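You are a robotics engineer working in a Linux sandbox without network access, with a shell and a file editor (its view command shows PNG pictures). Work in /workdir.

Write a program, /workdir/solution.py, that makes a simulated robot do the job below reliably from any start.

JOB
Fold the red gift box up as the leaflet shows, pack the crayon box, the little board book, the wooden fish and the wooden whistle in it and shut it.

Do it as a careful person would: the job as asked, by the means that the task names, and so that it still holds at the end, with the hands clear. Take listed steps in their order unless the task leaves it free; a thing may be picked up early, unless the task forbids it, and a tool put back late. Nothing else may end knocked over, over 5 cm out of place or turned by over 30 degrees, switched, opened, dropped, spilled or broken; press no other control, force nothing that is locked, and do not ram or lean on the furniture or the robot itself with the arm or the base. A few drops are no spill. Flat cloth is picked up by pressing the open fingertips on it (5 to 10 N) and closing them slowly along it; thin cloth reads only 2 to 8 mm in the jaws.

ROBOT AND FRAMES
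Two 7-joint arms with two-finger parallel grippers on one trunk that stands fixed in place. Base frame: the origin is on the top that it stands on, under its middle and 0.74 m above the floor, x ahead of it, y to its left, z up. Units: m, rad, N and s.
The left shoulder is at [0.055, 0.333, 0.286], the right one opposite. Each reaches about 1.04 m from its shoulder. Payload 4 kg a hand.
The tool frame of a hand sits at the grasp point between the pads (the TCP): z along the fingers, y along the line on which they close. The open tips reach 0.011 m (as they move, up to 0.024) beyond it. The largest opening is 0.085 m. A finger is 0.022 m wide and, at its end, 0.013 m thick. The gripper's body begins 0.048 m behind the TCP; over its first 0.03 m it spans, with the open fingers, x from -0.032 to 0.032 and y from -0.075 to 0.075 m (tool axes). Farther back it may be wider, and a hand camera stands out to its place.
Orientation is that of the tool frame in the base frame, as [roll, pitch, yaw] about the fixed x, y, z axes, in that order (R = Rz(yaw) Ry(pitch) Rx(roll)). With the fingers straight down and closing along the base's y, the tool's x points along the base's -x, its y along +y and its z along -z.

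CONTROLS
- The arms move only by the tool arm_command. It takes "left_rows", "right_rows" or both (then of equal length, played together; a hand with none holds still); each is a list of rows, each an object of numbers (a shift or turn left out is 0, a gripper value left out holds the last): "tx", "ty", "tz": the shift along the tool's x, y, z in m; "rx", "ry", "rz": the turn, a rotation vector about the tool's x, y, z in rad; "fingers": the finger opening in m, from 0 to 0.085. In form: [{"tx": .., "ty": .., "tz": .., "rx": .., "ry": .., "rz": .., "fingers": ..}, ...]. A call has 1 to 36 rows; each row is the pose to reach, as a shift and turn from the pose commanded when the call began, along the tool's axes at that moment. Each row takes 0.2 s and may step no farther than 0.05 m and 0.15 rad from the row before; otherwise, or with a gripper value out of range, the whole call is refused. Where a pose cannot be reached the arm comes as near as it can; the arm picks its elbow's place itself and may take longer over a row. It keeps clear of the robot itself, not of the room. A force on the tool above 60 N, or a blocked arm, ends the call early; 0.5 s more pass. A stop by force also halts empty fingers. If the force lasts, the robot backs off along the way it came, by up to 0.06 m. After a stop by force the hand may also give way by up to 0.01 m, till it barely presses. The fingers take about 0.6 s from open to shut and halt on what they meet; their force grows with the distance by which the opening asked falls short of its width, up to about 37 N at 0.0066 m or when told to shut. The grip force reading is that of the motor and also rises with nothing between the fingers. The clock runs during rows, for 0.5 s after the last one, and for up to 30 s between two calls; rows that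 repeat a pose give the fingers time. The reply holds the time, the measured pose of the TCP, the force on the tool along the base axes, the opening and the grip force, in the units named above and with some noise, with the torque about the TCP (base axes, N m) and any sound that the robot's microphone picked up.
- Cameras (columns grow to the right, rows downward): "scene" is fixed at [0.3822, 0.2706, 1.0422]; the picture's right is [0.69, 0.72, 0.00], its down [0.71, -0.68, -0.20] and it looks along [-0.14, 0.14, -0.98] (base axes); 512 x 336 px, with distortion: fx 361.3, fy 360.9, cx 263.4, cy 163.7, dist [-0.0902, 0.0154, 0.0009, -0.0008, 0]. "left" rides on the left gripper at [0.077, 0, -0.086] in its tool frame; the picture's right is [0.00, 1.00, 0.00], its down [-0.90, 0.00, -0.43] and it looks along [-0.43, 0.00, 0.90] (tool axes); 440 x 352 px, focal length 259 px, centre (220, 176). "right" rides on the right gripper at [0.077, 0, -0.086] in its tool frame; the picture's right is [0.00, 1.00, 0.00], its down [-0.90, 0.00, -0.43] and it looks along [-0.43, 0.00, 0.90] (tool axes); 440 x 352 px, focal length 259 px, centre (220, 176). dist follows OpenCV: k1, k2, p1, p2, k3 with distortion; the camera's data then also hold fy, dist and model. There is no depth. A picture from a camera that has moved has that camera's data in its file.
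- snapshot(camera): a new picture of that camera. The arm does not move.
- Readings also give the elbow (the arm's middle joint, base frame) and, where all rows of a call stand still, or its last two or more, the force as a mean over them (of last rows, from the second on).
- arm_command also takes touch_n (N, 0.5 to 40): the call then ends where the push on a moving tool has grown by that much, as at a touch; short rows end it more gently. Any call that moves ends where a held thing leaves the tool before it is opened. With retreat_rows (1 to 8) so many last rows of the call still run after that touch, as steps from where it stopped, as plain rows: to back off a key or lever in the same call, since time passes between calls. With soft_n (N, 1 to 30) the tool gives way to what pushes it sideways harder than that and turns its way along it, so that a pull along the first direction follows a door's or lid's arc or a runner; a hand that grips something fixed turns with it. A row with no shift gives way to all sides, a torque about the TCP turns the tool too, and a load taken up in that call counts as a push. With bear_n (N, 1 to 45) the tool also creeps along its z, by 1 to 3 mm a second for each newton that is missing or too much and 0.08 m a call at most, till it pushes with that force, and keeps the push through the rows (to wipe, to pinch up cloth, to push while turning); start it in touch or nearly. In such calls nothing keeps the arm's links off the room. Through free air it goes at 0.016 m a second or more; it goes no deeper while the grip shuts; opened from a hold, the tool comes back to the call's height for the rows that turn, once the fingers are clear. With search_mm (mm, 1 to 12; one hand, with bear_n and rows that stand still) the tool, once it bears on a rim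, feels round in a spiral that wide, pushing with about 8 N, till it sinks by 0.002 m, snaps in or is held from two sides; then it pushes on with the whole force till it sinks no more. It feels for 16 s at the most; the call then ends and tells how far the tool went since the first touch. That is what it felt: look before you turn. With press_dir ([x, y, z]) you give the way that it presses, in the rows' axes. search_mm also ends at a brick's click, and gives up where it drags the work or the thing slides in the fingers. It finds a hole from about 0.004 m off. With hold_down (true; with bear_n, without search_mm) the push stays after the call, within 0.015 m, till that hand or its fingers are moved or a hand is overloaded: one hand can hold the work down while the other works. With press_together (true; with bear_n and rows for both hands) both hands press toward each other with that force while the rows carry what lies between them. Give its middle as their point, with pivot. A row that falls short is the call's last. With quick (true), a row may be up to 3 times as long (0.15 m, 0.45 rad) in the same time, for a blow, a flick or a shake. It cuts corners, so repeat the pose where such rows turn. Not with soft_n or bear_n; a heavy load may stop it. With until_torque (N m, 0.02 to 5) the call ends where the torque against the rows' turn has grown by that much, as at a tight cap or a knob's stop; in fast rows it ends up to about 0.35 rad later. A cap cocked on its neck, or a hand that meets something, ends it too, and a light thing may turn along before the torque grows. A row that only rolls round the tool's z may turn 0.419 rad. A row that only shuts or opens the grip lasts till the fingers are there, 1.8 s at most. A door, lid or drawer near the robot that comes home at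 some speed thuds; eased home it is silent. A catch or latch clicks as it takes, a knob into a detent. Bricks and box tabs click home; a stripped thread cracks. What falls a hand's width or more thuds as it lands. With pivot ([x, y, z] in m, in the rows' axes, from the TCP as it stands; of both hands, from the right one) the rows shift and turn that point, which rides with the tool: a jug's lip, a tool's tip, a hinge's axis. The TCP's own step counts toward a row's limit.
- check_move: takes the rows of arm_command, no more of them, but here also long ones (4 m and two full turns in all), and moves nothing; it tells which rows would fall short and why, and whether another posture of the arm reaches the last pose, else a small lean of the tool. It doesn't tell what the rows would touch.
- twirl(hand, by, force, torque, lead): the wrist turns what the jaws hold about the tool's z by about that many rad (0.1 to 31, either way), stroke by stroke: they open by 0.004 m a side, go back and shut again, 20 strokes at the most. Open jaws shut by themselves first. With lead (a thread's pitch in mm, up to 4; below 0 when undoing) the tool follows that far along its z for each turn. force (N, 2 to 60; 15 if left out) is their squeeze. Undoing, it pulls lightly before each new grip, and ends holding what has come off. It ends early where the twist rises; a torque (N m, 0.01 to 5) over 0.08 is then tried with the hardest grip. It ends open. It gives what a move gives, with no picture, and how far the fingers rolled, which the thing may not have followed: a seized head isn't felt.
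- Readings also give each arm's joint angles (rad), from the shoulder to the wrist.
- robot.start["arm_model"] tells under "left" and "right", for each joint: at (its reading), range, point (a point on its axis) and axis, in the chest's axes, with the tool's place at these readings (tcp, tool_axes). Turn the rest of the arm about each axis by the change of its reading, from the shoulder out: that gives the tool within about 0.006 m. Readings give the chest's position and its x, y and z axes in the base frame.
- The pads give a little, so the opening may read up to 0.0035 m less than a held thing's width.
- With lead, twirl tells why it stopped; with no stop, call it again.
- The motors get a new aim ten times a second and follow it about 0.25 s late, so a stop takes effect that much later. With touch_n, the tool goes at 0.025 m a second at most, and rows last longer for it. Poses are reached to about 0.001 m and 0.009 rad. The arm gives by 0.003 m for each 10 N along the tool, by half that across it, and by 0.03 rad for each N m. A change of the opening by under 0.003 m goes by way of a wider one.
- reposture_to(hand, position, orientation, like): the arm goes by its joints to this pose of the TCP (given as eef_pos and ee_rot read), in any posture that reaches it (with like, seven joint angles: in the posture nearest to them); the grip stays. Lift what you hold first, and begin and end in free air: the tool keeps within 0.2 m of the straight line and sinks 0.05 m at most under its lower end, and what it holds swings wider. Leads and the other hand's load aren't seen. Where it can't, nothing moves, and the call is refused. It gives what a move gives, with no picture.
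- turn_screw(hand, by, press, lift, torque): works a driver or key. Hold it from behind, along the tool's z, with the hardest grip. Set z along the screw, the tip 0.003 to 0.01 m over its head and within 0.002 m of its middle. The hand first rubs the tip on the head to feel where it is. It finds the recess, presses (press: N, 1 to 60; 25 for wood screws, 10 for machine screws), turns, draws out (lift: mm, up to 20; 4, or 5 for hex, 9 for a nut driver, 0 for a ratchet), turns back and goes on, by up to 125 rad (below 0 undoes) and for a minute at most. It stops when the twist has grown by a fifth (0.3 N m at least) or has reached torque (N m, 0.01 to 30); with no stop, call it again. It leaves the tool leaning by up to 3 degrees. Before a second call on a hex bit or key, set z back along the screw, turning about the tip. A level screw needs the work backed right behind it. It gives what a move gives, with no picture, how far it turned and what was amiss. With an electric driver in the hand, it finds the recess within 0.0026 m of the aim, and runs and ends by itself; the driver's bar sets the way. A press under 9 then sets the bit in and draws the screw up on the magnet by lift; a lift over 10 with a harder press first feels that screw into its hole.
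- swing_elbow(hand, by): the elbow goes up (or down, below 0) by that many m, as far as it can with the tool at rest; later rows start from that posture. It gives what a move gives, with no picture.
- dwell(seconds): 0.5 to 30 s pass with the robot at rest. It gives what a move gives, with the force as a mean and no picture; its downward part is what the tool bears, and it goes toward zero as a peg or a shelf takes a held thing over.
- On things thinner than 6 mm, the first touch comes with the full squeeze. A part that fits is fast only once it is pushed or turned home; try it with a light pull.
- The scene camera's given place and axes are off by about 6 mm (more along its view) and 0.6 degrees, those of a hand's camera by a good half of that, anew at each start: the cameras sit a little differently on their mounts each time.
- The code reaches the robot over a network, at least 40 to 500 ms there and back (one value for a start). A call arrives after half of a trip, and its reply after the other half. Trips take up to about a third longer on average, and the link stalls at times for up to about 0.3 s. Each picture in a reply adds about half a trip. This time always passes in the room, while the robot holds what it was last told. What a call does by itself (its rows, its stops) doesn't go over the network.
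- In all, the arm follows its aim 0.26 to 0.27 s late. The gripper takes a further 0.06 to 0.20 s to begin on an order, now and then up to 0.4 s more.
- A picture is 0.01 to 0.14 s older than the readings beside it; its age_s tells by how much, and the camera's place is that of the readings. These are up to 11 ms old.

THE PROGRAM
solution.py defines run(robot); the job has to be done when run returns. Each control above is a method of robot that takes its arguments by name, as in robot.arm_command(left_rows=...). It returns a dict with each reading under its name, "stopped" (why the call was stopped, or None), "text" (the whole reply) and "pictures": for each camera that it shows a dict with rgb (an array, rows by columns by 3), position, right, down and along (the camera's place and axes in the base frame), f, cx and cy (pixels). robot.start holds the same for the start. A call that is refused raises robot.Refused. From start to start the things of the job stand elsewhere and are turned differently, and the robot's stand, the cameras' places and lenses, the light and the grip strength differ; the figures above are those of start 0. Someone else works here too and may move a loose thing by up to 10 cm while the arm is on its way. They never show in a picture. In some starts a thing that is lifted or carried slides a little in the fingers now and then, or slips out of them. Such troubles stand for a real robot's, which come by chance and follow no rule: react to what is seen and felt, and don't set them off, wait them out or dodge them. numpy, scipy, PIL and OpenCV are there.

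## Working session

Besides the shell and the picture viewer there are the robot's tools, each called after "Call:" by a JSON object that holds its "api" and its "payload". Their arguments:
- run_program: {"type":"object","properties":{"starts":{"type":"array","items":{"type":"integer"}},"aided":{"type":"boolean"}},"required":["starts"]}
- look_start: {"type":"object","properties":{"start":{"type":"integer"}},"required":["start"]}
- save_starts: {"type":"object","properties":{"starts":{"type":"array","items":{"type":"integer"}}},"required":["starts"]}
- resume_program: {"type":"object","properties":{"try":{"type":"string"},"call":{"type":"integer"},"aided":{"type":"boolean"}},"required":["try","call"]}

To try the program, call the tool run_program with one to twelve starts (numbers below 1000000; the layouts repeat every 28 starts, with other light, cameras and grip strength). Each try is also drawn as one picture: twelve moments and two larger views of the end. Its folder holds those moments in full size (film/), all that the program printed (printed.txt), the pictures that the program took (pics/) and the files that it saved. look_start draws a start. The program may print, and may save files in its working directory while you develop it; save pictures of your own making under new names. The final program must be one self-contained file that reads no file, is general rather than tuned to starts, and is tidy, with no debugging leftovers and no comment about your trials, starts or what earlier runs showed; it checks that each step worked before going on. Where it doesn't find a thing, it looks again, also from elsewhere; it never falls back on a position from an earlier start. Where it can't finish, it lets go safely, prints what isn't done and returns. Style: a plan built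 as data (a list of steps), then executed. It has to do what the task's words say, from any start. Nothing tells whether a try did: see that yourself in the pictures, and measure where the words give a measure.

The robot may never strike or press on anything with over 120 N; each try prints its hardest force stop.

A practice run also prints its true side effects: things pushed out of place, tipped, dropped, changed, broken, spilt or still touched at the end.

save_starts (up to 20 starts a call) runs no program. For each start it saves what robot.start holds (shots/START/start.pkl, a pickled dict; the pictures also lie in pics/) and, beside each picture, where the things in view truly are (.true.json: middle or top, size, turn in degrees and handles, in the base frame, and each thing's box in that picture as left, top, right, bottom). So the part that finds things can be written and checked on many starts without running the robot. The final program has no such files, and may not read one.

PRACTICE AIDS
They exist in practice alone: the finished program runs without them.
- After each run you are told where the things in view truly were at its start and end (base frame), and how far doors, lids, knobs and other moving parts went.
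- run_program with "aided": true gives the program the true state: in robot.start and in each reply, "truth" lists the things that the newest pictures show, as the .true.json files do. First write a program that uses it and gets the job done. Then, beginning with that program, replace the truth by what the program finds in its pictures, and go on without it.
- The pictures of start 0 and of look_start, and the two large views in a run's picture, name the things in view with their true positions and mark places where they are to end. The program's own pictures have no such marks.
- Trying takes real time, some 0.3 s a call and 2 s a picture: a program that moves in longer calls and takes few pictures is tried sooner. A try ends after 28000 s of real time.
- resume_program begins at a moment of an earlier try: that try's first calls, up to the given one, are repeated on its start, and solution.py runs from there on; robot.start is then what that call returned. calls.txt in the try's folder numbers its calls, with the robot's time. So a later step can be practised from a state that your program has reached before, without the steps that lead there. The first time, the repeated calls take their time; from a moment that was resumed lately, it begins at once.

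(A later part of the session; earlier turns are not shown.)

```bash
cd /workdir && cat parts/8_planner.py parts/6_room.py
```

```text
# ------------------------------------------------------------------------------------------------ planning
NEVER = 100.0  # the cost of what cannot be done
POST_RADIUS = 0.055
CAMERA, SIGHT = vec(0.077, 0, -0.086), vec(-sin(16.5), 0, cos(16.5))  # the line of sight passes well above the fingers
SLIDE_GRIPS = [(hand, pinch_hold(u, camera)) for hand in HANDS for u in (0.035, -0.035) for camera in SIDES]
DRAG_GRIPS = [(hand, press_hold(0 * Z, heading(a), heading(a), lean, None)) for hand in HANDS for a in range(0, 360, 60) for lean in (0, 25)]
Folding = namedtuple("Folding", "worker hold strokes")
Packing = namedtuple("Packing", "hand grasp way")


def penalty(value, least, wanted):
    """Nothing from the value wanted up, 1 at the least that will do, and more than NEVER below that."""
    lack = np.maximum(wanted - value, 0) / (wanted - least)
    return NEVER * (lack > 1) + np.minimum(lack, 3) ** 2


def bit_by_bit(rate, places):
    """A rating of many places, worked out for a part of them at a time. Each part begins with the first place."""
    return np.concatenate([rate(np.r_[places[:1], part])[1:] for part in np.array_split(places, 1 + len(places) // 1000)])


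def amid(obstacles, balls):
    """The cost of how near an arm, but for its fingers, comes to some points and to the table."""
    distance = np.minimum(obstacles.query(balls[:, :, 3:], distance_upper_bound=0.1)[0], balls[:, :, 3:, 2])
    return penalty((distance - RADII[3:]).min((1, 2)), -0.003, 0.02)


def view(height, lean, distance):
    """The pose that shows a point at some height over a frame's middle, from the frame's +x side."""
    R = tool(X, X, lean)
    return Pose(height * Z - R @ (distance * SIGHT + CAMERA), R, OPEN)


def all_round(point, step=15):
    return np.array([(point[0], point[1], yaw) for yaw in range(-180, 180, step)])


class Planner:
    """Rates ways for the arms and places for the box. Places come as arrays (n, 3) of x, y and yaw."""

    def __init__(self, arm, room):
        self.arm, self.room = arm, room

    def effort(self, hand, places, way):
        """How ill a way suits an arm at each place of the way's frame, and the arm's balls along it."""
        P, R = way_at_places(places, thinned(way, 0.03, 0.25))
        slack, balls = self.arm[hand].along(P, R)
        free = np.minimum(self.arm[hand].from_trunk(balls), self.room.from_others(balls) - RADII)
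        return penalty(slack.min(1), 0.08, 0.5) + penalty(free.min((1, 2)), 0.004, 0.04), balls

    def work(self, hand, places, way):
        """The same for a way at the box, where the fingers should keep off the toys on the table."""
        cost, balls = self.effort(hand, places, way)
        return cost + 3 * (1 - self.room.from_toys(balls[:, :, :3]).min((1, 2)) / 0.06) ** 2, balls

    def lying(self, places, states):
        """How ill the card lies at each place while its creases go through some states. The first place will do."""
        def judged(value, least, wanted):
            return penalty(value, min(least, value[0] - 0.002) if len(states) == 1 else least, wanted)

        local = np.concatenate([card_points(angles)[::2] for angles in states])
        points, first = at_places(places, local), len(local) // len(states)
        weight = at_places(places, np.array([card_points(angles, rims=False).mean(0) for angles in states] + [0 * Z]))
        standing = np.concatenate([points[:, local[:, 2] > 0.008, :2], points[:, :1, :2] + 9], 1)
        from_posts = np.min([norm(standing - post[:2]).min(1) for post in self.room.posts], 0) - POST_RADIUS
        overhang = np.maximum(-self.room.inside(points[:, :first]), 0).max(1)
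        return (judged(self.room.inside(weight).min(1), 0.035, 0.09) + judged(from_posts, 0.0, 0.03) + 2 * overhang
                + judged(self.room.from_others(points).min(1), 0.008, 0.04)
                + 4 * (1 - self.room.from_toys(points[:, :first]).min(1) / 0.06) ** 3)

    def folding(self, places, methods):
        """At each place, the cost of the best way of doing a fold, and that way."""
        best, choices = np.full(len(places), np.inf), [None] * len(places)
        for method in methods:
            for worker in HANDS:
                strokes = [[self.stroke(worker, places, stroke) for stroke in variants] for variants in method.strokes]
                for hold in method.holds:
                    cost, holding = self.work(other(worker), places, hold.way)
                    cost += penalty(self.room.inside(at_places(places, hold.way[-1].p[None]))[:, 0], 0.0, 0.04)
                    picks = []
                    for variants in strokes:
                        costs = np.array([cost + alone for alone, _ in variants])
                        for together, (_, balls) in zip(costs, variants):
                            fit = together < np.minimum(best, NEVER)
                            together[fit] += penalty(gap(balls[fit], holding[fit, -1:]).min((1, 2)), 0.011, 0.03)
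                        cost = costs.min(0)
                        picks.append(costs.argmin(0))
                    for k in np.flatnonzero(cost < best):
                        best[k] = cost[k]
                        choices[k] = Folding(worker, hold, [variants[pick[k]] for variants, pick in zip(method.strokes, picks)])
        return best, choices

    def stroke(self, hand, places, stroke):
        """The cost of a stroke, and the arm's balls along that part of it during which the other hand holds."""
        cost, balls = self.work(hand, places, poses_of(stroke))
        for k, move in enumerate(stroke):
            if move.verb == "lower":
                cost += 1.0
            if move.verb == "dip":
                cost += penalty(-self.room.inside(at_places(places, finger_ends(move.way[-1]))).max(1), 0.012, 0.035)
            if move.verb == "hold":
                balls = self.effort(hand, places, stroke[k - 1].way[-1:] + poses_of(stroke[k:]))[1]
        return cost, balls

    def taking(self, places, name, obstacles):
        """For each hand and grasp, the cost of taking up a toy at each of some places, amid obstacles."""
        costs = {}
        for grasp in grasps(name):
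            way = grasp_way(grasp)
            p, R, opening = way[1]
            fingers = np.array([p + R @ vec(x, side * (opening / 2 + 0.005), reach(opening) - 0.006) for x in (-0.006, 0.006) for side in SIDES])
            for hand in HANDS:
                cost, balls = self.effort(hand, places, way)
                cost += penalty(obstacles.query(at_places(places, fingers))[0].min(1), 0.007, 0.02)
                costs[hand, grasp] = cost + amid(obstacles, balls)
        return costs

    def drawing(self, toy, name, obstacles):
        """The best way to draw a toy by its top to where it is easily taken up: the cost, hand, way and shift."""
        shifts = np.array([[length * heading(a) for length in np.arange(0, 0.31, 0.03)] for a in range(0, 360, 20)])
        places = (toy.numbers + shifts).reshape(-1, 3)
        points = at_places(places, rim(TOYS[name].outline, 0.015)[0] + 0.008 * Z)
        from_posts = norm(points[:, :, None] - self.room.posts).min((1, 2)) - POST_RADIUS
        track = sum(penalty(value, min(least, value[0] - 0.004), wanted) for value, least, wanted in (
            (self.room.inside(points).min(1), 0.02, 0.05), (from_posts, 0, 0.02), (self.room.from_others(points).min(1), 0.01, 0.04),
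            (obstacles.query(points)[0].min(1), 0.004, 0.025)))
        ending = np.min(list(self.taking(places, name, obstacles).values()), 0).reshape(shifts.shape[:2]) + norm(shifts)
        options = []
        for way in (on_toy(heading(a), camera, lean) for a in range(0, 360, 30) for camera in SIDES for lean in (10, 25, 40, 52)):
            for hand in HANDS:
                cost, balls = self.effort(hand, places, way)
                cost += track + amid(obstacles, balls)
                cost = (np.maximum.accumulate(cost.reshape(ending.shape), 1) * 0.5 + 2 * ending)[:, 1:]
                options.append((cost.min(), hand, toy.way(way), shifts[:, 1:].reshape(-1, 3)[cost.argmin()]))
        return min(options, key=lambda option: option[0])

    def packing(self, places, takings):
        """At each place of the box, the cost of the best way of putting a toy in, and that way."""
        best, choices = np.full(len(places), np.inf), [None] * len(places)
        for (hand, grasp), taking in takings.items():
            for way in slot_ways(grasp):
                cost = taking + self.effort(hand, places, way)[0]
                for k in np.flatnonzero(cost < best):
                    best[k], choices[k] = cost[k], Packing(hand, grasp, way)
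        return best, choices

    def viewpoint(self, target, poses, hands, dislike):
        """The hand and the pose from which a point on the table is best seen. dislike rates the sides seen from."""
        options, places = [], all_round(target)
        for pose in poses:
            sight = at_places(places, np.linspace(0, 1, 8)[:, None] * (pose.p + pose.R @ CAMERA))
            hidden = np.maximum(0.18 - norm(sight[:, :, None, :2] - self.room.posts[:, :2]).min((1, 2)), 0) / 0.09
            for hand in hands:
                cost = self.effort(hand, places, [pose])[0] + hidden ** 2 + dislike(places[:, 2])
                options.append((cost.min(), hand, Place(*places[cost.argmin()]).pose(pose)))
        cost, hand, pose = min(options, key=lambda option: option[0])
        if cost > NEVER:
            raise Failed("no hand can look there")
        return hand, pose

    def resting(self, hand, now, avoid):
        """A pose high over the table, near the present one, in which an arm keeps away from the other's balls."""
        places, options = all_round(self.arm[hand].shoulder), []
        for far in (0.24, 0.32, 0.42):
            pose = Pose(vec(far, 0, 0.34), tool(X), now.opening)
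            cost, balls = self.effort(hand, places, [pose])
            cost += 3 * penalty(gap(balls, avoid).min((1, 2)), -0.2, 0.08) ** 0.5 + 0.3 * norm(balls[:, 0, 0] - now.p)
            cost += 0.5 * (1 - cos(places[:, 2]))
            options.append((cost.min(), Place(*places[cost.argmin()]).pose(pose)))
        return min(options, key=lambda option: option[0])[1]

    def destination(self, place, angles, states, rate):
        """Where the box is best brought for a step: the cost of the step there, and the legs of the way.

        Each leg is a hand, its hold and places. The box is slid by its front wall; flat card is dragged and not turned.
        """
        x, y, yaw = place.numbers
        grips, turns = (SLIDE_GRIPS, np.arange(0, 360, 10)) if angles.get("front", 0) > 60 else (DRAG_GRIPS, vec(0))
        xs, ys = (at + 0.025 * np.arange(np.floor((low - at) / 0.025), (high - at) / 0.025 + 1)
                  for at, low, high in ((x, min(x, 0.1), max(x, 0.55)), (y, min(y, -0.5), max(y, 0.6))))
        lattice = np.stack(np.meshgrid(xs, ys, yaw + turns, indexing="ij"), -1)
        order = np.argsort(norm(lattice - place.numbers).ravel())
        order = order[(self.room.inside(lattice.reshape(-1, 3)[order] * (1, 1, 0)) > 0.03) | (order == order[0])]
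        lying = bit_by_bit(lambda part: self.lying(part, [angles]), lattice.reshape(-1, 3)[order])
        order, lying = order[lying < NEVER], lying[lying < NEVER]
        places, count = lattice.reshape(-1, 3)[order], len(order)
        graph = self.slide_graph(grips, np.unravel_index(order, lattice.shape[:3]), lattice.shape[:3], places, lying)
        costs, before = dijkstra(graph, indices=0, return_predecessors=True)
        bound = costs[:count] + lying
        best, goal = NEVER, None
        for part in np.array_split(np.argsort(bound), 1 + count // 250):
            part = part[bound[part] < best]
            if len(part):
                total = costs[part] + self.lying(places[part], states)
                part, total = part[total < best], total[total < best]
            if len(part):
                total += rate(places[part])[0]
                best, goal = min((best, goal), (total.min(), part[total.argmin()]), key=lambda pair: pair[0])
        if goal is None:
            raise Failed("no place for the box suits the arms")
        legs, best = [], best - costs[goal]
        while goal != 0:
            if goal < count:
                legs.insert(0, (*grips[before[goal] // count - 1], []))
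            else:
                legs[0][2].insert(0, Place(*places[goal % count]))
            goal = before[goal]
        return best, legs

    def slide_graph(self, grips, cells, shape, places, lying):
        """Nodes for the box at each place: free, and then in each of the grips. Edges for gripping and for sliding."""
        count = len(places)
        number = np.full(np.add(shape, (1, 1, 0)), -1)
        number[cells] = np.arange(count)
        edges = []
        for layer, (hand, hold) in enumerate(grips, 1):
            cost = bit_by_bit(lambda part: self.work(hand, part, hold.way)[0], places) + lying
            here = np.flatnonzero(cost < NEVER)
            edges += [(here, here + layer * count, (0.15 if hold.verb == "pinch" else 0.3) + 0.1 * cost[here]),
                      (here + layer * count, here, np.full(len(here), 1e-6))]
            for step in np.indices((3, 3, 3)).reshape(3, -1).T - 1:
                there = number[cells[0][here] + step[0], cells[1][here] + step[1], (cells[2][here] + step[2]) % shape[2]]
                free = (there >= 0) & (cost[there] < NEVER) & step.any() & (abs(step[2]) < shape[2])
                edges.append((here[free] + layer * count, there[free] + layer * count, 0.012 * norm(step) * (1 + 3 * cost[there[free]])))
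        tails, heads, lengths = (np.concatenate(column) for column in zip(*edges))
        return csr_matrix((lengths, (tails, heads)), shape=((len(grips) + 1) * count,) * 2)


# ------------------------------------------------------------------------------------------------ the room
TABLE_DEPTH = 0.70  # from the table's free side to the side along the wall
TALL = 0.28  # whatever else stands on the table is taken to be this high
CELL = 0.01


class Room:
    """The table, the wall behind it, what else stands on it, and the things of the job."""

    def __init__(self, posts):
        self.posts, self.points = posts, grid((-0.6, -1.3), (1.1, 1.3), CELL)
        self.sides, self.things, self.toys, self.toy_middles = [], None, None, []
        self.apart = np.zeros(self.points.shape[:2])

    def outline_table(self, pictures):
        """The table's sides as (outward normal, distance): those where the floor shows, and the far one."""
        floor = share(pictures, self.points, [picture.floor for picture in pictures])[0] > 0.35
        plain = share(pictures, self.points, [picture.plain for picture in pictures])[0] > 0.5
        brink = floor & morph(plain & ~floor, cv2.MORPH_DILATE, 2) & morph(~floor, cv2.MORPH_DILATE, 1)
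        slope = unit(np.stack(np.gradient(ndimage.gaussian_filter(1.0 * floor - plain, 2)), -1))[brink]

        def longest(angles, depth):
            best = 0, None, None
            for angle in angles:
                out = heading(angle)
                at = np.sort(self.points[brink][slope @ out[:2] > 0.8] @ out)
                at = at[(at > (self.posts @ out).max() + 0.02) & (at < (self.posts @ out).min() + depth)]
                votes = np.searchsorted(at, at + 1.5 * CELL) - np.arange(len(at))
                if len(at) and votes.max() > best[0]:
                    best = votes.max(), angle, at[np.argmax(votes)]
            return best

        votes, angle, distance = longest(np.arange(0, 360, 0.5), TABLE_DEPTH)
        if votes < 25:
            raise Failed("the table's edge was not seen")
        self.sides = [(heading(angle + 180), TABLE_DEPTH - distance), (heading(angle), distance)]
        ends = [longest([angle + side], np.inf) for side in (90, -90)]
        self.sides += [(heading(angle), distance) for votes, angle, distance in ends if votes > 15]

    def widen(self, point):
        """The table was met at a point: move out any side that was taken to pass inside it."""
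        self.sides = [(out, max(distance, point @ out + 0.01)) for out, distance in self.sides]

    def find_others(self, pictures, ours):
        """Mark where the table is not seen to be bare, except at the points of the job's own things."""
        plain, views = share(pictures, self.points, [picture.plain for picture in pictures])
        from_posts = norm(self.points[:, :, None] - self.posts).min(-1)
        bare = (plain > 0.5) | (from_posts < 0.075) | (views == 0) & (from_posts < 0.16) | (self.inside(self.points) < 0.025)
        bare |= cKDTree(ours[:, :2]).query(self.points[..., :2], distance_upper_bound=0.03)[0] < 0.025
        blobs, _ = ndimage.label(~bare, np.ones((3, 3)))
        others = morph(~bare & (np.bincount(blobs.ravel()) > 5)[blobs], cv2.MORPH_CLOSE, 4)
        self.apart = CELL * ndimage.distance_transform_edt(~others)

    def put(self, card, toys):
        """Note where the points of the card and of the toys on the table now are."""
        self.things, self.toys = cKDTree(np.concatenate([card, *toys])), cKDTree(np.concatenate([[9 * Z], *toys]))
        self.toy_middles = [toy.mean(0) for toy in toys]

    def from_toys(self, points):
        """How far points are from the toys on the table, up to 0.06."""
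        distance, near = np.full(points.shape[:-1], 0.06), np.zeros(points.shape[:-1], bool)
        for middle in self.toy_middles:
            near |= norm(points - middle) < 0.11
        distance[near] = np.minimum(self.toys.query(points[near], distance_upper_bound=0.06)[0], 0.06)
        return distance

    def inside(self, points):
        """How far points lie inside the table's outline."""
        return np.min([distance - points @ out for out, distance in self.sides], 0)

    def from_others(self, points):
        """How far points are from the wall and from whatever is no part of the job."""
        cells = (points[..., :2] - self.points[0, 0, :2]) / CELL
        level = ndimage.map_coordinates(self.apart, cells.reshape(-1, 2).T, order=1, mode="nearest").reshape(cells.shape[:-1])
        distance = np.hypot(level, np.maximum(points[..., 2] - TALL, 0))
        return np.minimum(distance, self.sides[0][1] - points @ self.sides[0][0]) if self.sides else distance

    def clearance(self, balls):
        """How far each ball of an arm is from the table and all that is on it."""
        distance = np.minimum(self.from_others(balls), balls[..., 2])
        if self.things is not None:
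            low = balls[..., 2] < self.things.maxes[2] + 0.1
            distance[low] = np.minimum(distance[low], self.things.query(balls[low], distance_upper_bound=0.1)[0])
        return distance - RADII
```

```bash
cd /workdir && cat parts/2_card.py parts/4_body.py parts/3_arm.py harness.py
```

```text
# ------------------------------------------------------------------------------------------------ the things
THICK = 0.003
SIDES = (1, -1)
Panel = namedtuple("Panel", "parent hinge axis outline")


def card_panels():
    """The flat card in mm: for each panel its parent, a point on its crease, the way it runs from there, its outline."""
    def mirrored(half):
        return half + [(-u, v) for u, v in half[::-1]]

    panels = {
        "base": (None, (0, 0), Y, mirrored([(98.2, -59), (98.2, 59)])),
        "front": ("base", (0, -59), -Y, mirrored([(0.1, -107), (7, -109), (13, -117.4), (95, -117.4), (95, -59)])),
        "back": ("base", (0, 59), Y, mirrored([(95, 59), (95, 118)])),
        "lid": ("back", (0, 118), Y, mirrored([(87, 118), (87, 232)])),
        "tuck": ("lid", (0, 232), Y, mirrored([(82, 232), (82, 268), (74.5, 280), (63, 285.3)]))}
    ear = [(95, 62), (149.5, 62), (149.5, 99.5), (126, 113.5), (95, 115)]
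    for s in SIDES:
        for name, parent, outline in (
                ("front ear", "front", [(u, -v) for u, v in ear]),
                ("back ear", "back", ear),
                ("wing", "lid", [(87, 121), (104, 128), (121, 144.5), (136.7, 171), (136.7, 208.5), (87, 226)]),
                ("outer", "base", [(98.2, -59.5), (157.2, -59.5), (157.2, 59.5), (98.2, 59.5)]),
                ("top", ("outer", s), [(157.2, -55), (164.2, -55), (164.2, 55), (157.2, 55)]),
                ("inner", ("top", s), [(164.2, -55), (221.3, -53), (221.3, 53), (164.2, 55)])):
            panels[name, s] = parent, (s * outline[0][0], 0), s * X, [(s * u, v) for u, v in outline]
    return {name: Panel(parent, vec(*hinge, 1.5) / 1000, np.cross(run, Z), np.pad(outline, ((0, 0), (0, 1))) / 1000)
            for name, (parent, hinge, run, outline) in panels.items()}


def rim(outline, spacing):
    """Points along a flat outline, and the outward normal at each."""
    points, normals = [], []
    ahead = np.roll(outline, -1, 0)
    sense = np.sign(np.cross(outline, ahead)[:, 2].sum())
    for a, b in zip(outline, ahead):
        count = int(np.ceil(norm(b - a) / spacing))
        points += [a + (b - a) * (k + 0.5) / count for k in range(count)]
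        normals += [sense * np.cross(unit(b - a), Z)] * count
    return np.array(points), np.array(normals)


def surface(outline, spacing):
    """Points spread evenly over a flat outline."""
    low, high = outline.min(0), outline.max(0)
    counts = np.ceil((high - low)[:2] / spacing).astype(int)
    cells = np.indices(counts).reshape(2, -1).T
    points = low[:2] + (cells + 0.5) / counts * (high - low)[:2]
    inside = [cv2.pointPolygonTest(np.float32(outline[:, :2]), tuple(point), False) >= 0 for point in points]
    return np.pad(points[inside], ((0, 0), (0, 1)))


CARD = card_panels()
CREASES = [name for name in CARD if name != "base"]
RIMS = {name: rim(panel.outline, 0.007) for name, panel in CARD.items()}
SURFACES = {name: surface(panel.outline, 0.02) for name, panel in CARD.items()}


def folded(angles):
    """Each panel's turn and shift in the box's frame, with the creases bent by these angles."""
    bends = matrix([CARD[name].axis * np.radians(angles.get(name, 0.0)) for name in CREASES])
    frames = {"base": (np.eye(3), np.zeros(3))}
    for name, bend in zip(CREASES, bends):
        R, p = frames[CARD[name].parent]
        frames[name] = R @ bend, R @ (CARD[name].hinge - bend @ CARD[name].hinge) + p
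    return frames


def card_points(angles, rims=True):
    """Points on the folded card in the box's frame."""
    return np.concatenate([(np.r_[SURFACES[name], RIMS[name][0][::2]] if rims else SURFACES[name]) @ R.T + p
                           for name, (R, p) in folded(angles).items()])


TOY_HEIGHT = 0.017
Toy = namedtuple("Toy", "hues outline width")


def toy(hues, half):
    """A toy by its range of hues and half of its outline in mm: x along it, y across it, 0 where it is gripped."""
    outline = np.pad(half + [(x, -y) for x, y in half[::-1]], ((0, 0), (0, 1))) / 1000
    return Toy(hues, outline, 2 * outline[:, 1].max())


TOYS = {"crayon box": toy((38, 62), [(-39, 23), (39, 23)]),
        "board book": toy((190, 240), [(-27, 27), (27, 27)]),
        "wooden fish": toy((13, 35), [(-39, 14), (-24, 6), (-12, 15), (2, 18), (15, 15), (27, 4)]),
        "wooden whistle": toy((95, 170), [(-41, 10), (41, 10)])}


# ------------------------------------------------------------------------------------------------ moving
class Body:
    """The two hands, moved along ways of poses in the base frame."""

    def __init__(self, robot):
        self.robot, self.last = robot, robot.start
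        self.arm = {hand: Arm(robot.start, hand) for hand in HANDS}
        self.aim = {hand: self.pose(hand) for hand in HANDS}
        self.dice = np.random.default_rng(0)
        self.clicked = False

    def call(self, name, **arguments):
        try:
            reply = getattr(self.robot, name)(**arguments)
        except self.robot.Refused as refusal:
            raise Failed(f"{name} was refused: {refusal}")
        if "left_eef_pos" in reply:
            self.last = reply
        self.clicked |= "click" in reply["text"]
        return reply

    def pose(self, hand):
        R = Rotation.from_euler("xyz", self.last[hand + "_ee_rot"]).as_matrix()
        return Pose(vec(*self.last[hand + "_eef_pos"]), R, min(max(self.opening(hand), 0.0), OPEN))

    def force(self, hand):
        return vec(*self.last[hand + "_contact_force"])

    def opening(self, hand):
        return self.last[hand + "_opening"]

    def balls(self, hand):
        return self.arm[hand].balls(*self.pose(hand)[:2], vec(*self.last[hand + "_elbow"]))

    def miss(self, hand, pose):
        now = self.pose(hand)
        return max(norm(now.p - pose.p), 0.1 * norm(rotvec(now.R.T @ pose.R)))

    def wait(self, seconds):
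        self.call("dwell", seconds=float(seconds))

    def picture(self, hand):
        return self.call("snapshot", camera=hand)["pictures"][hand]

    def play(self, hand, poses, **options):
        """One call with a row for each pose. Gives why it was stopped, or None."""
        p, R, _ = self.aim[hand]
        names = ("tx", "ty", "tz", "rx", "ry", "rz", "fingers")
        rows = [dict(zip(names, map(float, [*(R.T @ (q - p)), *rotvec(R.T @ Q), opening]))) for q, Q, opening in poses]
        stopped = self.call("arm_command", **{hand + "_rows": rows}, **options)["stopped"]
        giving_way = norm(self.force(hand)) > 2.5 and self.miss(hand, poses[-1]) < 0.02 and not stopped and not options
        self.aim[hand] = poses[-1] if giving_way else opened(self.pose(hand), poses[-1].opening)
        return stopped

    def move(self, hand, way, step=0.045, carrying=False):
        """Follow a way. The fingers leaving the card also stops a call; unless something is carried, go on then."""
        todo = densify([self.aim[hand], *way], step)
        for _ in range(30):
            todo = densify([self.aim[hand], todo[0]]) + todo[1:]
            part, todo = todo[:36], todo[36:]
            stopped = self.play(hand, part)
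            if stopped and (carrying or "left the tool" not in stopped):
                raise Failed(f"the {hand} hand was stopped: {stopped}")
            if stopped:
                todo = part[int(np.argmin([self.miss(hand, pose) for pose in part])):] + todo
            if not todo:
                return
        raise Failed(f"the {hand} hand kept being stopped")

    def grip(self, hand, opening):
        """Gives the opening at which the fingers came to rest."""
        self.play(hand, [opened(self.aim[hand], opening)])
        return self.opening(hand)

    def feel(self, hand, pose):
        """Go toward a pose until something is touched. Gives where that was, or None."""
        touched = self.play(hand, densify([self.aim[hand], pose], 0.005)[:36], touch_n=4.0)
        return self.pose(hand) if touched else None

    def press(self, hand, pose, newtons):
        """Set the fingertips down at a pose and keep them pressed there."""
        self.move(hand, [shifted(pose, 0.004 * Z)])
        self.move(hand, [shifted(pose, -0.002 * Z)] * 2, step=0.004)
        self.play(hand, [self.aim[hand]] * 4, bear_n=newtons, hold_down=True, press_dir=(pose.R.T @ -Z).tolist())
        if self.force(hand)[2] < 0.5 * newtons or self.miss(hand, pose) > 0.008:
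            raise Failed("the holding hand did not come to bear on the card")

    def drag(self, hand, pose, by, depth):
        """Feel down onto a thing at about a pose, press in by a depth, draw the fingertips along and lift them."""
        self.move(hand, [raised(pose, 0.025)])
        touch = self.feel(hand, raised(pose, -0.006))
        if touch is None:
            raise Failed("there was nothing under the fingertips")
        down = raised(opened(touch, pose.opening), -depth)
        self.move(hand, [down, shifted(down, by)], 0.005)
        self.move(hand, [drawn_back(shifted(down, by), 0.08)])

    def route(self, hand, goal, room, carrying):
        """The best of many ways through the air to a pose, or None where all of them touch something."""
        arm, standing = self.arm[hand], self.balls(other(hand))
        ends = np.array([arm.chart(self.aim[hand]), arm.chart(goal)])
        best = np.inf, None, False
        centre, t = ends, np.linspace(0, 1, 12, endpoint=False)[:, None]
        for spread in (0.15, 0.6, 1.2, 0.4, 0.2):
            chance = self.dice.random((80, 2, 2))
            vias = centre + spread * self.dice.normal(size=(80, 2, 6)) * (0.1, 0.1, 0.4, 0.05, 0.2, 0.04)
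            if centre is ends:
                vias[..., :2] *= 1 - min(spread, 1) * chance[..., :1]
                vias[..., 5] = np.maximum(ends[:, 5], 0.38 * chance[:, :1, 1])
                vias[0] = ends
            corners = np.concatenate([np.tile(ends[0], (80, 1, 1)), vias, np.tile(ends[1], (80, 1, 1))], 1)
            lines = corners[:, :-1, None] + np.diff(corners, axis=1)[:, :, None] * t
            P, R = arm.charted(np.concatenate([lines.reshape(80, -1, 6), corners[:, -1:]], 1))
            slack, balls = arm.along(P, R)
            free = np.minimum.reduce([gap(balls, standing) - 0.005, arm.from_trunk(balls), room.clearance(balls)])
            near_ends = [free[:, [k]] + 0.3 * norm(balls - balls[:, [k]]) for k in (0, -1)]
            tight = np.maximum(np.minimum(0.04, np.minimum(*near_ends)) - free, 0).max((1, 2))
            strained = np.maximum(np.minimum(0.5, slack[:, [0, -1]].min()) - slack, 0).max(1)
            cost = norm(np.diff(balls[:, :, [0, 1, 12]], axis=1)).mean(-1).sum(1) + 25 * tight + strained
            if carrying:
                cost += 10 * np.maximum(0.07 - room.inside(P), 0).mean(1) + P[..., 2].max(1)
            safe = (free > np.minimum(free[:, [0, -1]].min(1, keepdims=True), 0.004) - 0.004).all((1, 2))
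            safe &= slack.min(1) > min(0.05, slack[:, [0, -1]].min()) - 0.01
            safe &= (P[..., 2].min(1) > ends[:, 5].min() - 0.004) | (not carrying)
            k = np.argmin(cost + 10 * ~safe)
            if cost[k] + 10 * ~safe[k] < best[0]:
                best = cost[k] + 10 * ~safe[k], [Pose(p, Q, goal.opening) for p, Q in zip(P[k], R[k])], safe[k]
                chosen, easy = vias[k], safe[k] and tight[k] < 0.004 and strained[k] < 0.1 and not carrying
            if easy:
                break
            centre = chosen if spread != 0.15 and (best[2] or spread > 1) else ends
        return best[1] if best[2] else None

    def raise_elbow(self, hand):
        """The elbow strays to the side as the arm moves; the ways are planned with it on top."""
        top = self.arm[hand].posture(*self.pose(hand)[:2])[1]
        if norm(top - self.last[hand + "_elbow"]) > 0.055:
            self.call("swing_elbow", hand=hand, by=float(top[2] - self.last[hand + "_elbow"][2] + 0.02))

    def travel(self, hand, goal, room, carrying=False):
        if self.miss(hand, goal) > 0.004:
            self.raise_elbow(hand)
            way = self.route(hand, goal, room, carrying)
            if way is None:
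                raise Failed(f"no free way for the {hand} hand")
            self.move(hand, thinned(way, 0.025, 0.09)[1:], carrying=carrying)
            self.raise_elbow(hand)
        if self.miss(hand, goal) > 0.003 or self.aim[hand].opening != goal.opening:
            self.move(hand, [goal], carrying=carrying)
        if self.miss(hand, goal) > 0.005:
            raise Failed(f"the {hand} hand did not get to its place")


# ------------------------------------------------------------------------------------------------ the arms
UPPER_ARM, FOREARM, WRIST = 0.421, 0.3144, 0.3095
BASE_RADIUS = 0.052
HAND_BALLS = np.array([  # tool x, y, z and radius
    [0, 0, -0.005, 0.026], [0, 0.05, -0.02, 0.02], [0, -0.05, -0.02, 0.02], [0, 0.055, -0.055, 0.024],
    [0, -0.055, -0.055, 0.024], [0, 0.055, -0.085, 0.024], [0, -0.055, -0.085, 0.024], [0, 0, -0.075, 0.04],
    [0, 0, -0.12, 0.045], [0, 0, -0.17, 0.046], [0, 0, -0.22, 0.046], [0, 0, -0.27, 0.05], [0.077, 0, -0.1, 0.026],
    [0.06, 0.025, -0.165, 0.025], [0.06, -0.025, -0.165, 0.025], [-0.042, 0, -0.105, 0.026]])
FORE_BALLS, UPPER_BALLS = np.linspace(0, 1, 6), vec(0.85, 0.65, 0.45, 0.25)
RADII = np.r_[HAND_BALLS[:, 3], np.full(len(FORE_BALLS) + len(UPPER_BALLS), 0.056)]
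OUTER = len(HAND_BALLS) + 3  # the balls of the hand, the wrist and half of the forearm


class Arm:
    """One arm with its elbow up: what it reaches and where its links then are."""

    def __init__(self, start, hand):
        model, chest = start["arm_model"][hand], np.array(start["chest axes"]).T
        foot, shoulder = (chest @ point + start["chest position"] for point in model["point"][:2])
        self.shoulder = vec(foot[0], foot[1], shoulder[2])
        self.limit = np.array(model["range"])[:, 1]

    def posture(self, P, R):
        """Joint angles (rad), elbow and wrist for tool poses P (..., 3) and R (..., 3, 3)."""
        wrist = P - WRIST * R[..., 2]
        d, along = norm(wrist - self.shoulder), unit(wrist - self.shoulder)
        side = unit(np.cross(Z, along))
        c = np.clip((UPPER_ARM ** 2 + d ** 2 - FOREARM ** 2) / (2 * UPPER_ARM * d), -1, 1)[..., None]
        upper = c * along + np.sqrt(1 - c ** 2) * np.cross(along, side)
        elbow = self.shoulder + UPPER_ARM * upper
        fore, ahead = unit(wrist - elbow), np.cross(side, Z)
        M = np.stack([np.cross(side, fore), side, fore], -2) @ R
        bend = (d ** 2 - UPPER_ARM ** 2 - FOREARM ** 2) / (2 * UPPER_ARM * FOREARM)
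        joints = [np.arctan2(ahead[..., 1], ahead[..., 0]), np.arctan2((upper * ahead).sum(-1), upper[..., 2]), 0 * d,
                  np.arccos(np.clip(bend, -1, 1)), np.arctan2(M[..., 1, 2], M[..., 0, 2]),
                  np.arccos(np.clip(M[..., 2, 2], -1, 1)), np.arctan2(M[..., 2, 1], M[..., 2, 0])]
        return np.stack(joints, -1), elbow, wrist

    def balls(self, P, R, elbow):
        """The centres (..., n, 3) of the balls that cover the hand and the links."""
        wrist = P - WRIST * R[..., 2]
        links = [wrist + (elbow - wrist) * t for t in FORE_BALLS]
        links += [self.shoulder + (elbow - self.shoulder) * t for t in UPPER_BALLS]
        hand = P[..., None, :] + HAND_BALLS[:, :3] @ np.swapaxes(R, -1, -2)
        return np.concatenate([hand, np.stack(links, -2)], -2)

    def along(self, P, R):
        """At each pose of ways (..., n, 3): the slack (rad) to joint limits and singular postures, and the balls."""
        joints, elbow, _ = self.posture(P, R)
        slack = np.minimum((self.limit - np.abs(joints)).min(-1), np.minimum(joints[..., 3] - 0.3, joints[..., 5] - 0.1))
        jump = np.abs(np.diff(joints, axis=-2, prepend=joints[..., :1, :])).max(-1)
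        return np.where(jump > 3.2, -1.0, slack), self.balls(P, R, elbow)

    def from_trunk(self, balls):
        """How far each ball is from the pillar and from the bases of the arms."""
        def post(x, y, radius):
            return norm(balls[..., :2] - (x, y)) - RADII - radius
        own = post(*self.shoulder[:2], BASE_RADIUS)
        own[..., OUTER:] = np.inf
        pillar = post(0, 0, np.interp(balls[..., 2], [0.15, 0.22], [0.05, 0.022]))
        return np.minimum.reduce([own, pillar, post(self.shoulder[0], -self.shoulder[1], BASE_RADIUS)])

    def chart(self, pose):
        """Six numbers in which straight lines suit the arm: the lean, the roll, and the wrist's place round the base."""
        joints, _, wrist = self.posture(pose.p, pose.R)
        local = matrix(-joints[0] * Z) @ pose.R
        lean = unit(np.cross(-Z, local[:, 2])) * np.arccos(np.clip(-local[2, 2], -1, 1))
        camera = matrix(-lean) @ local[:, 0]
        roll = np.arctan2(camera[1], camera[0])
        roll += 2 * np.pi * np.round((joints[6] - roll) / (2 * np.pi))
        return vec(lean[0], lean[1], roll, norm((wrist - self.shoulder)[:2]), joints[0], pose.p[2])

    def charted(self, chart):
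        """The tool poses for numbers (..., 6) of the chart."""
        swing = matrix(chart[..., 4:5] * Z)
        R = swing @ matrix(chart[..., :3] * vec(1, 1, 0)) @ matrix(chart[..., 2:3] * Z) @ tool(X)
        P = self.shoulder + chart[..., 3:4] * swing[..., 0] + WRIST * R[..., 2]
        P[..., 2] = chart[..., 5]
        return P, R


def gap(a, b):
    """How far each ball (..., n, 3) of one arm is from the other arm's."""
    square = (a ** 2).sum(-1)[..., :, None] + (b ** 2).sum(-1)[..., None, :] - 2 * a @ np.swapaxes(b, -1, -2)
    return (np.sqrt(np.maximum(square, 0)) - RADII).min(-1) - RADII


"""dev wrapper: logs to log.txt in the run folder, saves state_<step>.pkl for resuming"""
import sys,time,pickle,traceback,builtins
sys.path.insert(0,'/workdir')
import gift as G
from gift import *
np.set_printoptions(precision=4,suppress=True,linewidth=220)
NAMES={'crayon box':'crayon box','board book':'little board book','wooden fish':'wooden fish','wooden whistle':'wooden whistle'}
LOG=None; SPY=None
def log(*a):
    LOG.write(f'[{SPY.n}] '+' '.join(str(x) for x in a)+'\n'); LOG.flush()
def short(k): return ''.join(w[0] for w in k.split()) if isinstance(k,str) else ('r' if k[1]>0 else 'l')+''.join(w[0] for w in k[0].split())
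def angs(A,m=2.5): return ' '.join(f'{short(k)}={v:.0f}' for k,v in A.items() if abs(v)>=m)
class Spy:
    def __init__(s,robot,n=0):
        s.r=robot; s.start=robot.start; s.Refused=robot.Refused; s.n=n; s.T={}; s.note(robot.start); s.npic=0
    def note(s,r):
        for t in (r.get('truth') or []): s.T[t['name'].replace('red gift box ','')]=t
    def __getattr__(s,name):
        def f(**k):
            r=getattr(s.r,name)(**k); s.n+=1; s.note(r)
            if name=='snapshot': s.npic+=1
            if name in ('arm_command','dwell') and JOB and JOB[0].eyes.place is not None: trace(s,r,k)
            if r.get('stopped') and 'touch_n' not in k: log('   STOP',r['stopped'][:110])
            for l in r['text'].split('\n'):
                if 'short' in l: log('   SHORT',l[:220])
                if 'heard' in l: log('   SOUND',l[:100])
            return r
        return f
    def place(s,near=None):
        if 'red gift box' not in s.T: return None
        b=s.T['red gift box']; y=b['yaw']
        if near is not None and abs(wrap(y-near.numbers[2]))>90: y+=180
        return Place(*b['centre'][:2],y)
    def now(s): return ' '.join(''.join(w[0] for w in n.split())+'=%d'%round(t['now']) for n,t in s.T.items() if 'now' in t and abs(t['now'])>2.5)
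    def err(s,P):
        T=s.place(P)
        return '' if T is None else 'err(u,v,yaw) %.1f %.1f %.1f'%(*(1000*T.local(P.p)[:2]),wrap(P.numbers[2]-T.numbers[2]))
JOB=[];TR=None;LASTT={}
def trace(s,r,k):
    P=JOB[0].eyes.place; h='left' if 'left_rows' in k else 'right' if 'right_rows' in k else LASTT.get('h','left'); LASTT['h']=h
    R=Rotation.from_euler('xyz',r[h+'_ee_rot']).as_matrix(); o=max(r[h+'_opening'],0); tip=P.local(vec(*r[h+'_eef_pos'])+R[:,2]*reach(min(o,.085)))
    ch=[]
    for w in [''.join(x[0] for x in n.split())+'=%d'%round(t['now']) for n,t in s.T.items() if 'now' in t]:
        a,v=w.split('=')
        if abs(LASTT.get(a,0)-int(v))>1: ch.append(w); LASTT[a]=int(v)
    F=lambda h: ' '.join('%d'%round(x) for x in vec(*r[h+'_contact_force'])@P.R)
    TR.write('[%d] %s %s o%.1f F(%s) Fo(%s) %s %s%s\n'%(s.n,h[0],' '.join('%.0f'%(1000*x) for x in tip),1000*o,F(h),F(other(h)),' '.join(ch),s.err(P)[12:],' STOP' if r.get('stopped') else '')); TR.flush()
def after(cls,name,say):
    f=getattr(cls,name)
    def g(self,*a,**k):
        t=time.process_time()
        try: r=f(self,*a,**k)
        except Failed:
            if name=='check_box': log('  FAILED check_box',say(self,None,*a))
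            raise
        m=say(self,r,*a)
        if m is not None: log(' ',name,m,'(%.0fs)'%(time.process_time()-t) if time.process_time()-t>5 else '')
        return r
    setattr(cls,name,g)
def toyerr(name,P):
    t=SPY.T.get(NAMES[name])
    if P is None: return f'{name} none'
    return f'{name} {P.numbers}'+('' if t is None else ' err %.1f %.1f yaw %.0f'%(*(1000*P.local(vec(*t['centre']))[:2]),wrap(2*(P.numbers[2]-t['yaw']))/2))
LASTA={}
def diff(now):
    out=[]
    for w in now.split():
        k,v=w.split('=')
        if abs(LASTA.get(k,0)-int(v))>2: out.append(w); LASTA[k]=int(v)
    return ' '.join(out)
TN={'front':'front wall','back':'back wall','lid':'lid','tuck':'tuck flap','front ear':'front ear','back ear':'back ear','wing':'lid wing','outer':'outer wall','top':'wall top','inner':'inner wall'}
def TRUE(k):
    n=TN[k] if isinstance(k,str) else ('right ' if k[1]>0 else 'left ')+TN[k[0]]
    return SPY.T.get(n,{}).get('now',0)
def hook():
    G.print=lambda *a: (log('PRINT',*a),builtins.print(*a))
    after(Eyes,'look',lambda e,r,*a: f'{np.round(e.place.numbers,3)} {SPY.err(e.place)} | {angs({k:v for k,v in r.items() if abs(v-TRUE(k))>6},0)} | T {diff(SPY.now())}')
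    after(Eyes,'survey',lambda e,r: f'{e.place.numbers} {SPY.err(e.place)} sides {[(round(float(np.degrees(np.arctan2(o[1],o[0])))),round(float(d),3)) for o,d in e.room.sides]}')
    after(Eyes,'spot_toy',lambda e,r,p,name,*a: toyerr(name,r)+' scores %s'%np.round(SCORES[-2:],2))
    after(Eyes,'check_box',lambda e,r,h: f'q={FITS[-1][2]:.2f} d={np.round(1000*e.place.local(FITS[-1][0].p)[:2],1)} {wrap(FITS[-1][0].numbers[2]-e.place.numbers[2]):.1f} {SPY.err(e.place)}')
    def dev(b,h): return norm(b.arm[h].posture(*b.pose(h)[:2])[1]-b.last[h+'_elbow'])
    cl=Body.call
    def call(b,name,**k):
        d0={h:dev(b,h) for h in HANDS}; r=cl(b,name,**k)
        for h in HANDS:
            if abs(dev(b,h)-d0[h])>0.03 and ELBOW: log('     elbow',name[:5],h[0],'%.2f->%.2f'%(d0[h],dev(b,h)),'J3 %.2f J6 %.2f J7 %.2f'%tuple(b.last[h+'_joint angles'][i] for i in (2,5,6)))
        return r
    Body.call=call
    after(Body,'wait',lambda b,r,s: f'{s} '+diff(SPY.now()) if s>2 else None)
    after(Planner,'destination',lambda p,r,*a: '%.2f '%r[0]+' ; '.join(f'{h} {len(pl)} -> {pl[-1].numbers}' for h,_,pl in r[1]))
    after(Planner,'drawing',lambda p,r,*a: f'{r[0]:.2f} {r[1]} lean {np.degrees(np.arccos(-r[2][1].R[2,2])):.0f} by {r[3]}')
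    after(Eyes,'toy_in_box',lambda e,r,n: f'{n} {None if r is None else r.numbers} score {SCORES[-1]:.2f} true '+(str(SPY.place(e.place).local(vec(*SPY.T[NAMES[n]]["centre"]))) if NAMES[n] in SPY.T else ''))
    after(Job,'holds',lambda j,r,h,n: f'{r} {j.body.opening(h):.4f}')
    after(Job,'nip',lambda j,r,h: f'{h} {j.body.opening(h):.4f}')
    def chosen(j,r,states,rate):
        here=j.eyes.place.numbers[None]
        return f'{here[0]} {r[0]} cost {rate(here)[0][0]:.2f} lying {j.planner.lying(here,states)[0]:.2f}'
    after(Job,'bring_box',chosen)
    st,mm,fc=G.search_toy,G.mismatch,G.fit_card
    def search_toy(*a,**k):
        r=st(*a,**k); SCORES.append(r[1]); return r
    def mismatch(*a):
        r=mm(*a); MIS.append(int(r)); return r
    def fit(p,pl,A,*a,**k):
        r=fc(p,pl,A,*a,**k); FITS.append(r)
        if len(p)>1: log('      fit q=%.2f mis=%d'%(r[2],mm(p,*r[:2])),angs({k:v for k,v in r[1].items() if abs(v-A.get(k,0))>4}))
        return r
    G.search_toy,G.mismatch,G.fit_card=search_toy,mismatch,fit
ELBOW=False;FITS=[];SCORES=[];MIS=[]
KEEP=('lens','place','angles','toys','overview','ours')
def save(job,name):
    e=job.eyes; d={k:getattr(e,k) for k in KEEP}; ov=d.pop('overview'); import os,gzip
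    if not os.path.exists('overview.gz'): pickle.dump(ov[-2:],gzip.open('overview.gz','wb',1))
    pickle.dump((d,e.room.__dict__,job.body.aim,SPY.n,SPY.T),gzip.open(name,'wb',1))
def restore(job,path):
    import gzip,os; d,room,aim,n,T=pickle.load(gzip.open(path,'rb')); d['overview']=pickle.load(gzip.open(os.path.dirname(path)+'/overview.gz','rb')); job.eyes.__dict__.update(d); job.room.__dict__.update(room); job.body.aim={h:opened(job.body.pose(h),aim[h].opening) for h in HANDS}; SPY.n=n; SPY.T={**T,**SPY.T}
def begin(robot,state=None):
    global LOG,SPY,TR
    TR=open('trace.txt','w')
    LOG=open('log.txt','w'); SPY=Spy(robot); hook()
    if state and 'arm_model' not in robot.start:
        SPY.start=dict(pickle.load(open('/workdir/shots/0/start.pkl','rb')),**robot.start)
    job=Job(SPY); JOB.append(job)
    if state: restore(job,'/workdir/runs/'+state)
    return job,SPY
def steps(job,first=0,last=99):
    for k,step in list(enumerate(G.PLAN))[first:last+1]:
        t=time.process_time(); log('STEP',k,step.name)
        try: ok=G.carry_out(job,step)
        except Exception: log(traceback.format_exc()); raise
        log('END',k,ok,'cpu %.0f'%(time.process_time()-t),'pics',SPY.npic,'t %.0f'%job.body.last['time_s'])
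        if not ok: print('FAILED at',k,step.name); return False
        save(job,f'state_{k}.pkl')
    return True
def verbose(job,names=None):
    b=job.body; f=b.play
    def play(hand,poses,**o):
        r=f(hand,poses,**o); P=job.eyes.place; p=b.pose(hand); tip=P.local(p.p+p.R[:,2]*reach(p.opening))
        now=' '.join(w for w in SPY.now().split() if names is None or w.split('=')[0] in names)
        t=SPY.T.get('red gift box')
        log('    ',hand[0],'tip',np.round(1000*tip,1),'o %.1f'%(1000*b.opening(hand)),'F',np.round(b.force(hand)@P.R,0),'Fo',np.round(b.force(other(hand))@P.R,0),now,SPY.err(P),t and t['tilt']); return r
    b.play=play
def verbose_in(job,step_idx,names):
    """log the moves of the working hand during one step's perform"""
    f=job.perform
    def perform(*a):
        old=job.body.play; verbose(job,names)
        try: return f(*a)
        finally: job.body.play=old
    job.perform=perform
def fine(job):
    """one call per waypoint"""
    b=job.body; m=b.move
    def move(hand,way,step=0.045,carrying=False):
        if len(way)<14 and step<0.02:
            for p in way: m(hand,[p],step,carrying)
        else: m(hand,way,step,carrying)
    b.move=move
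```

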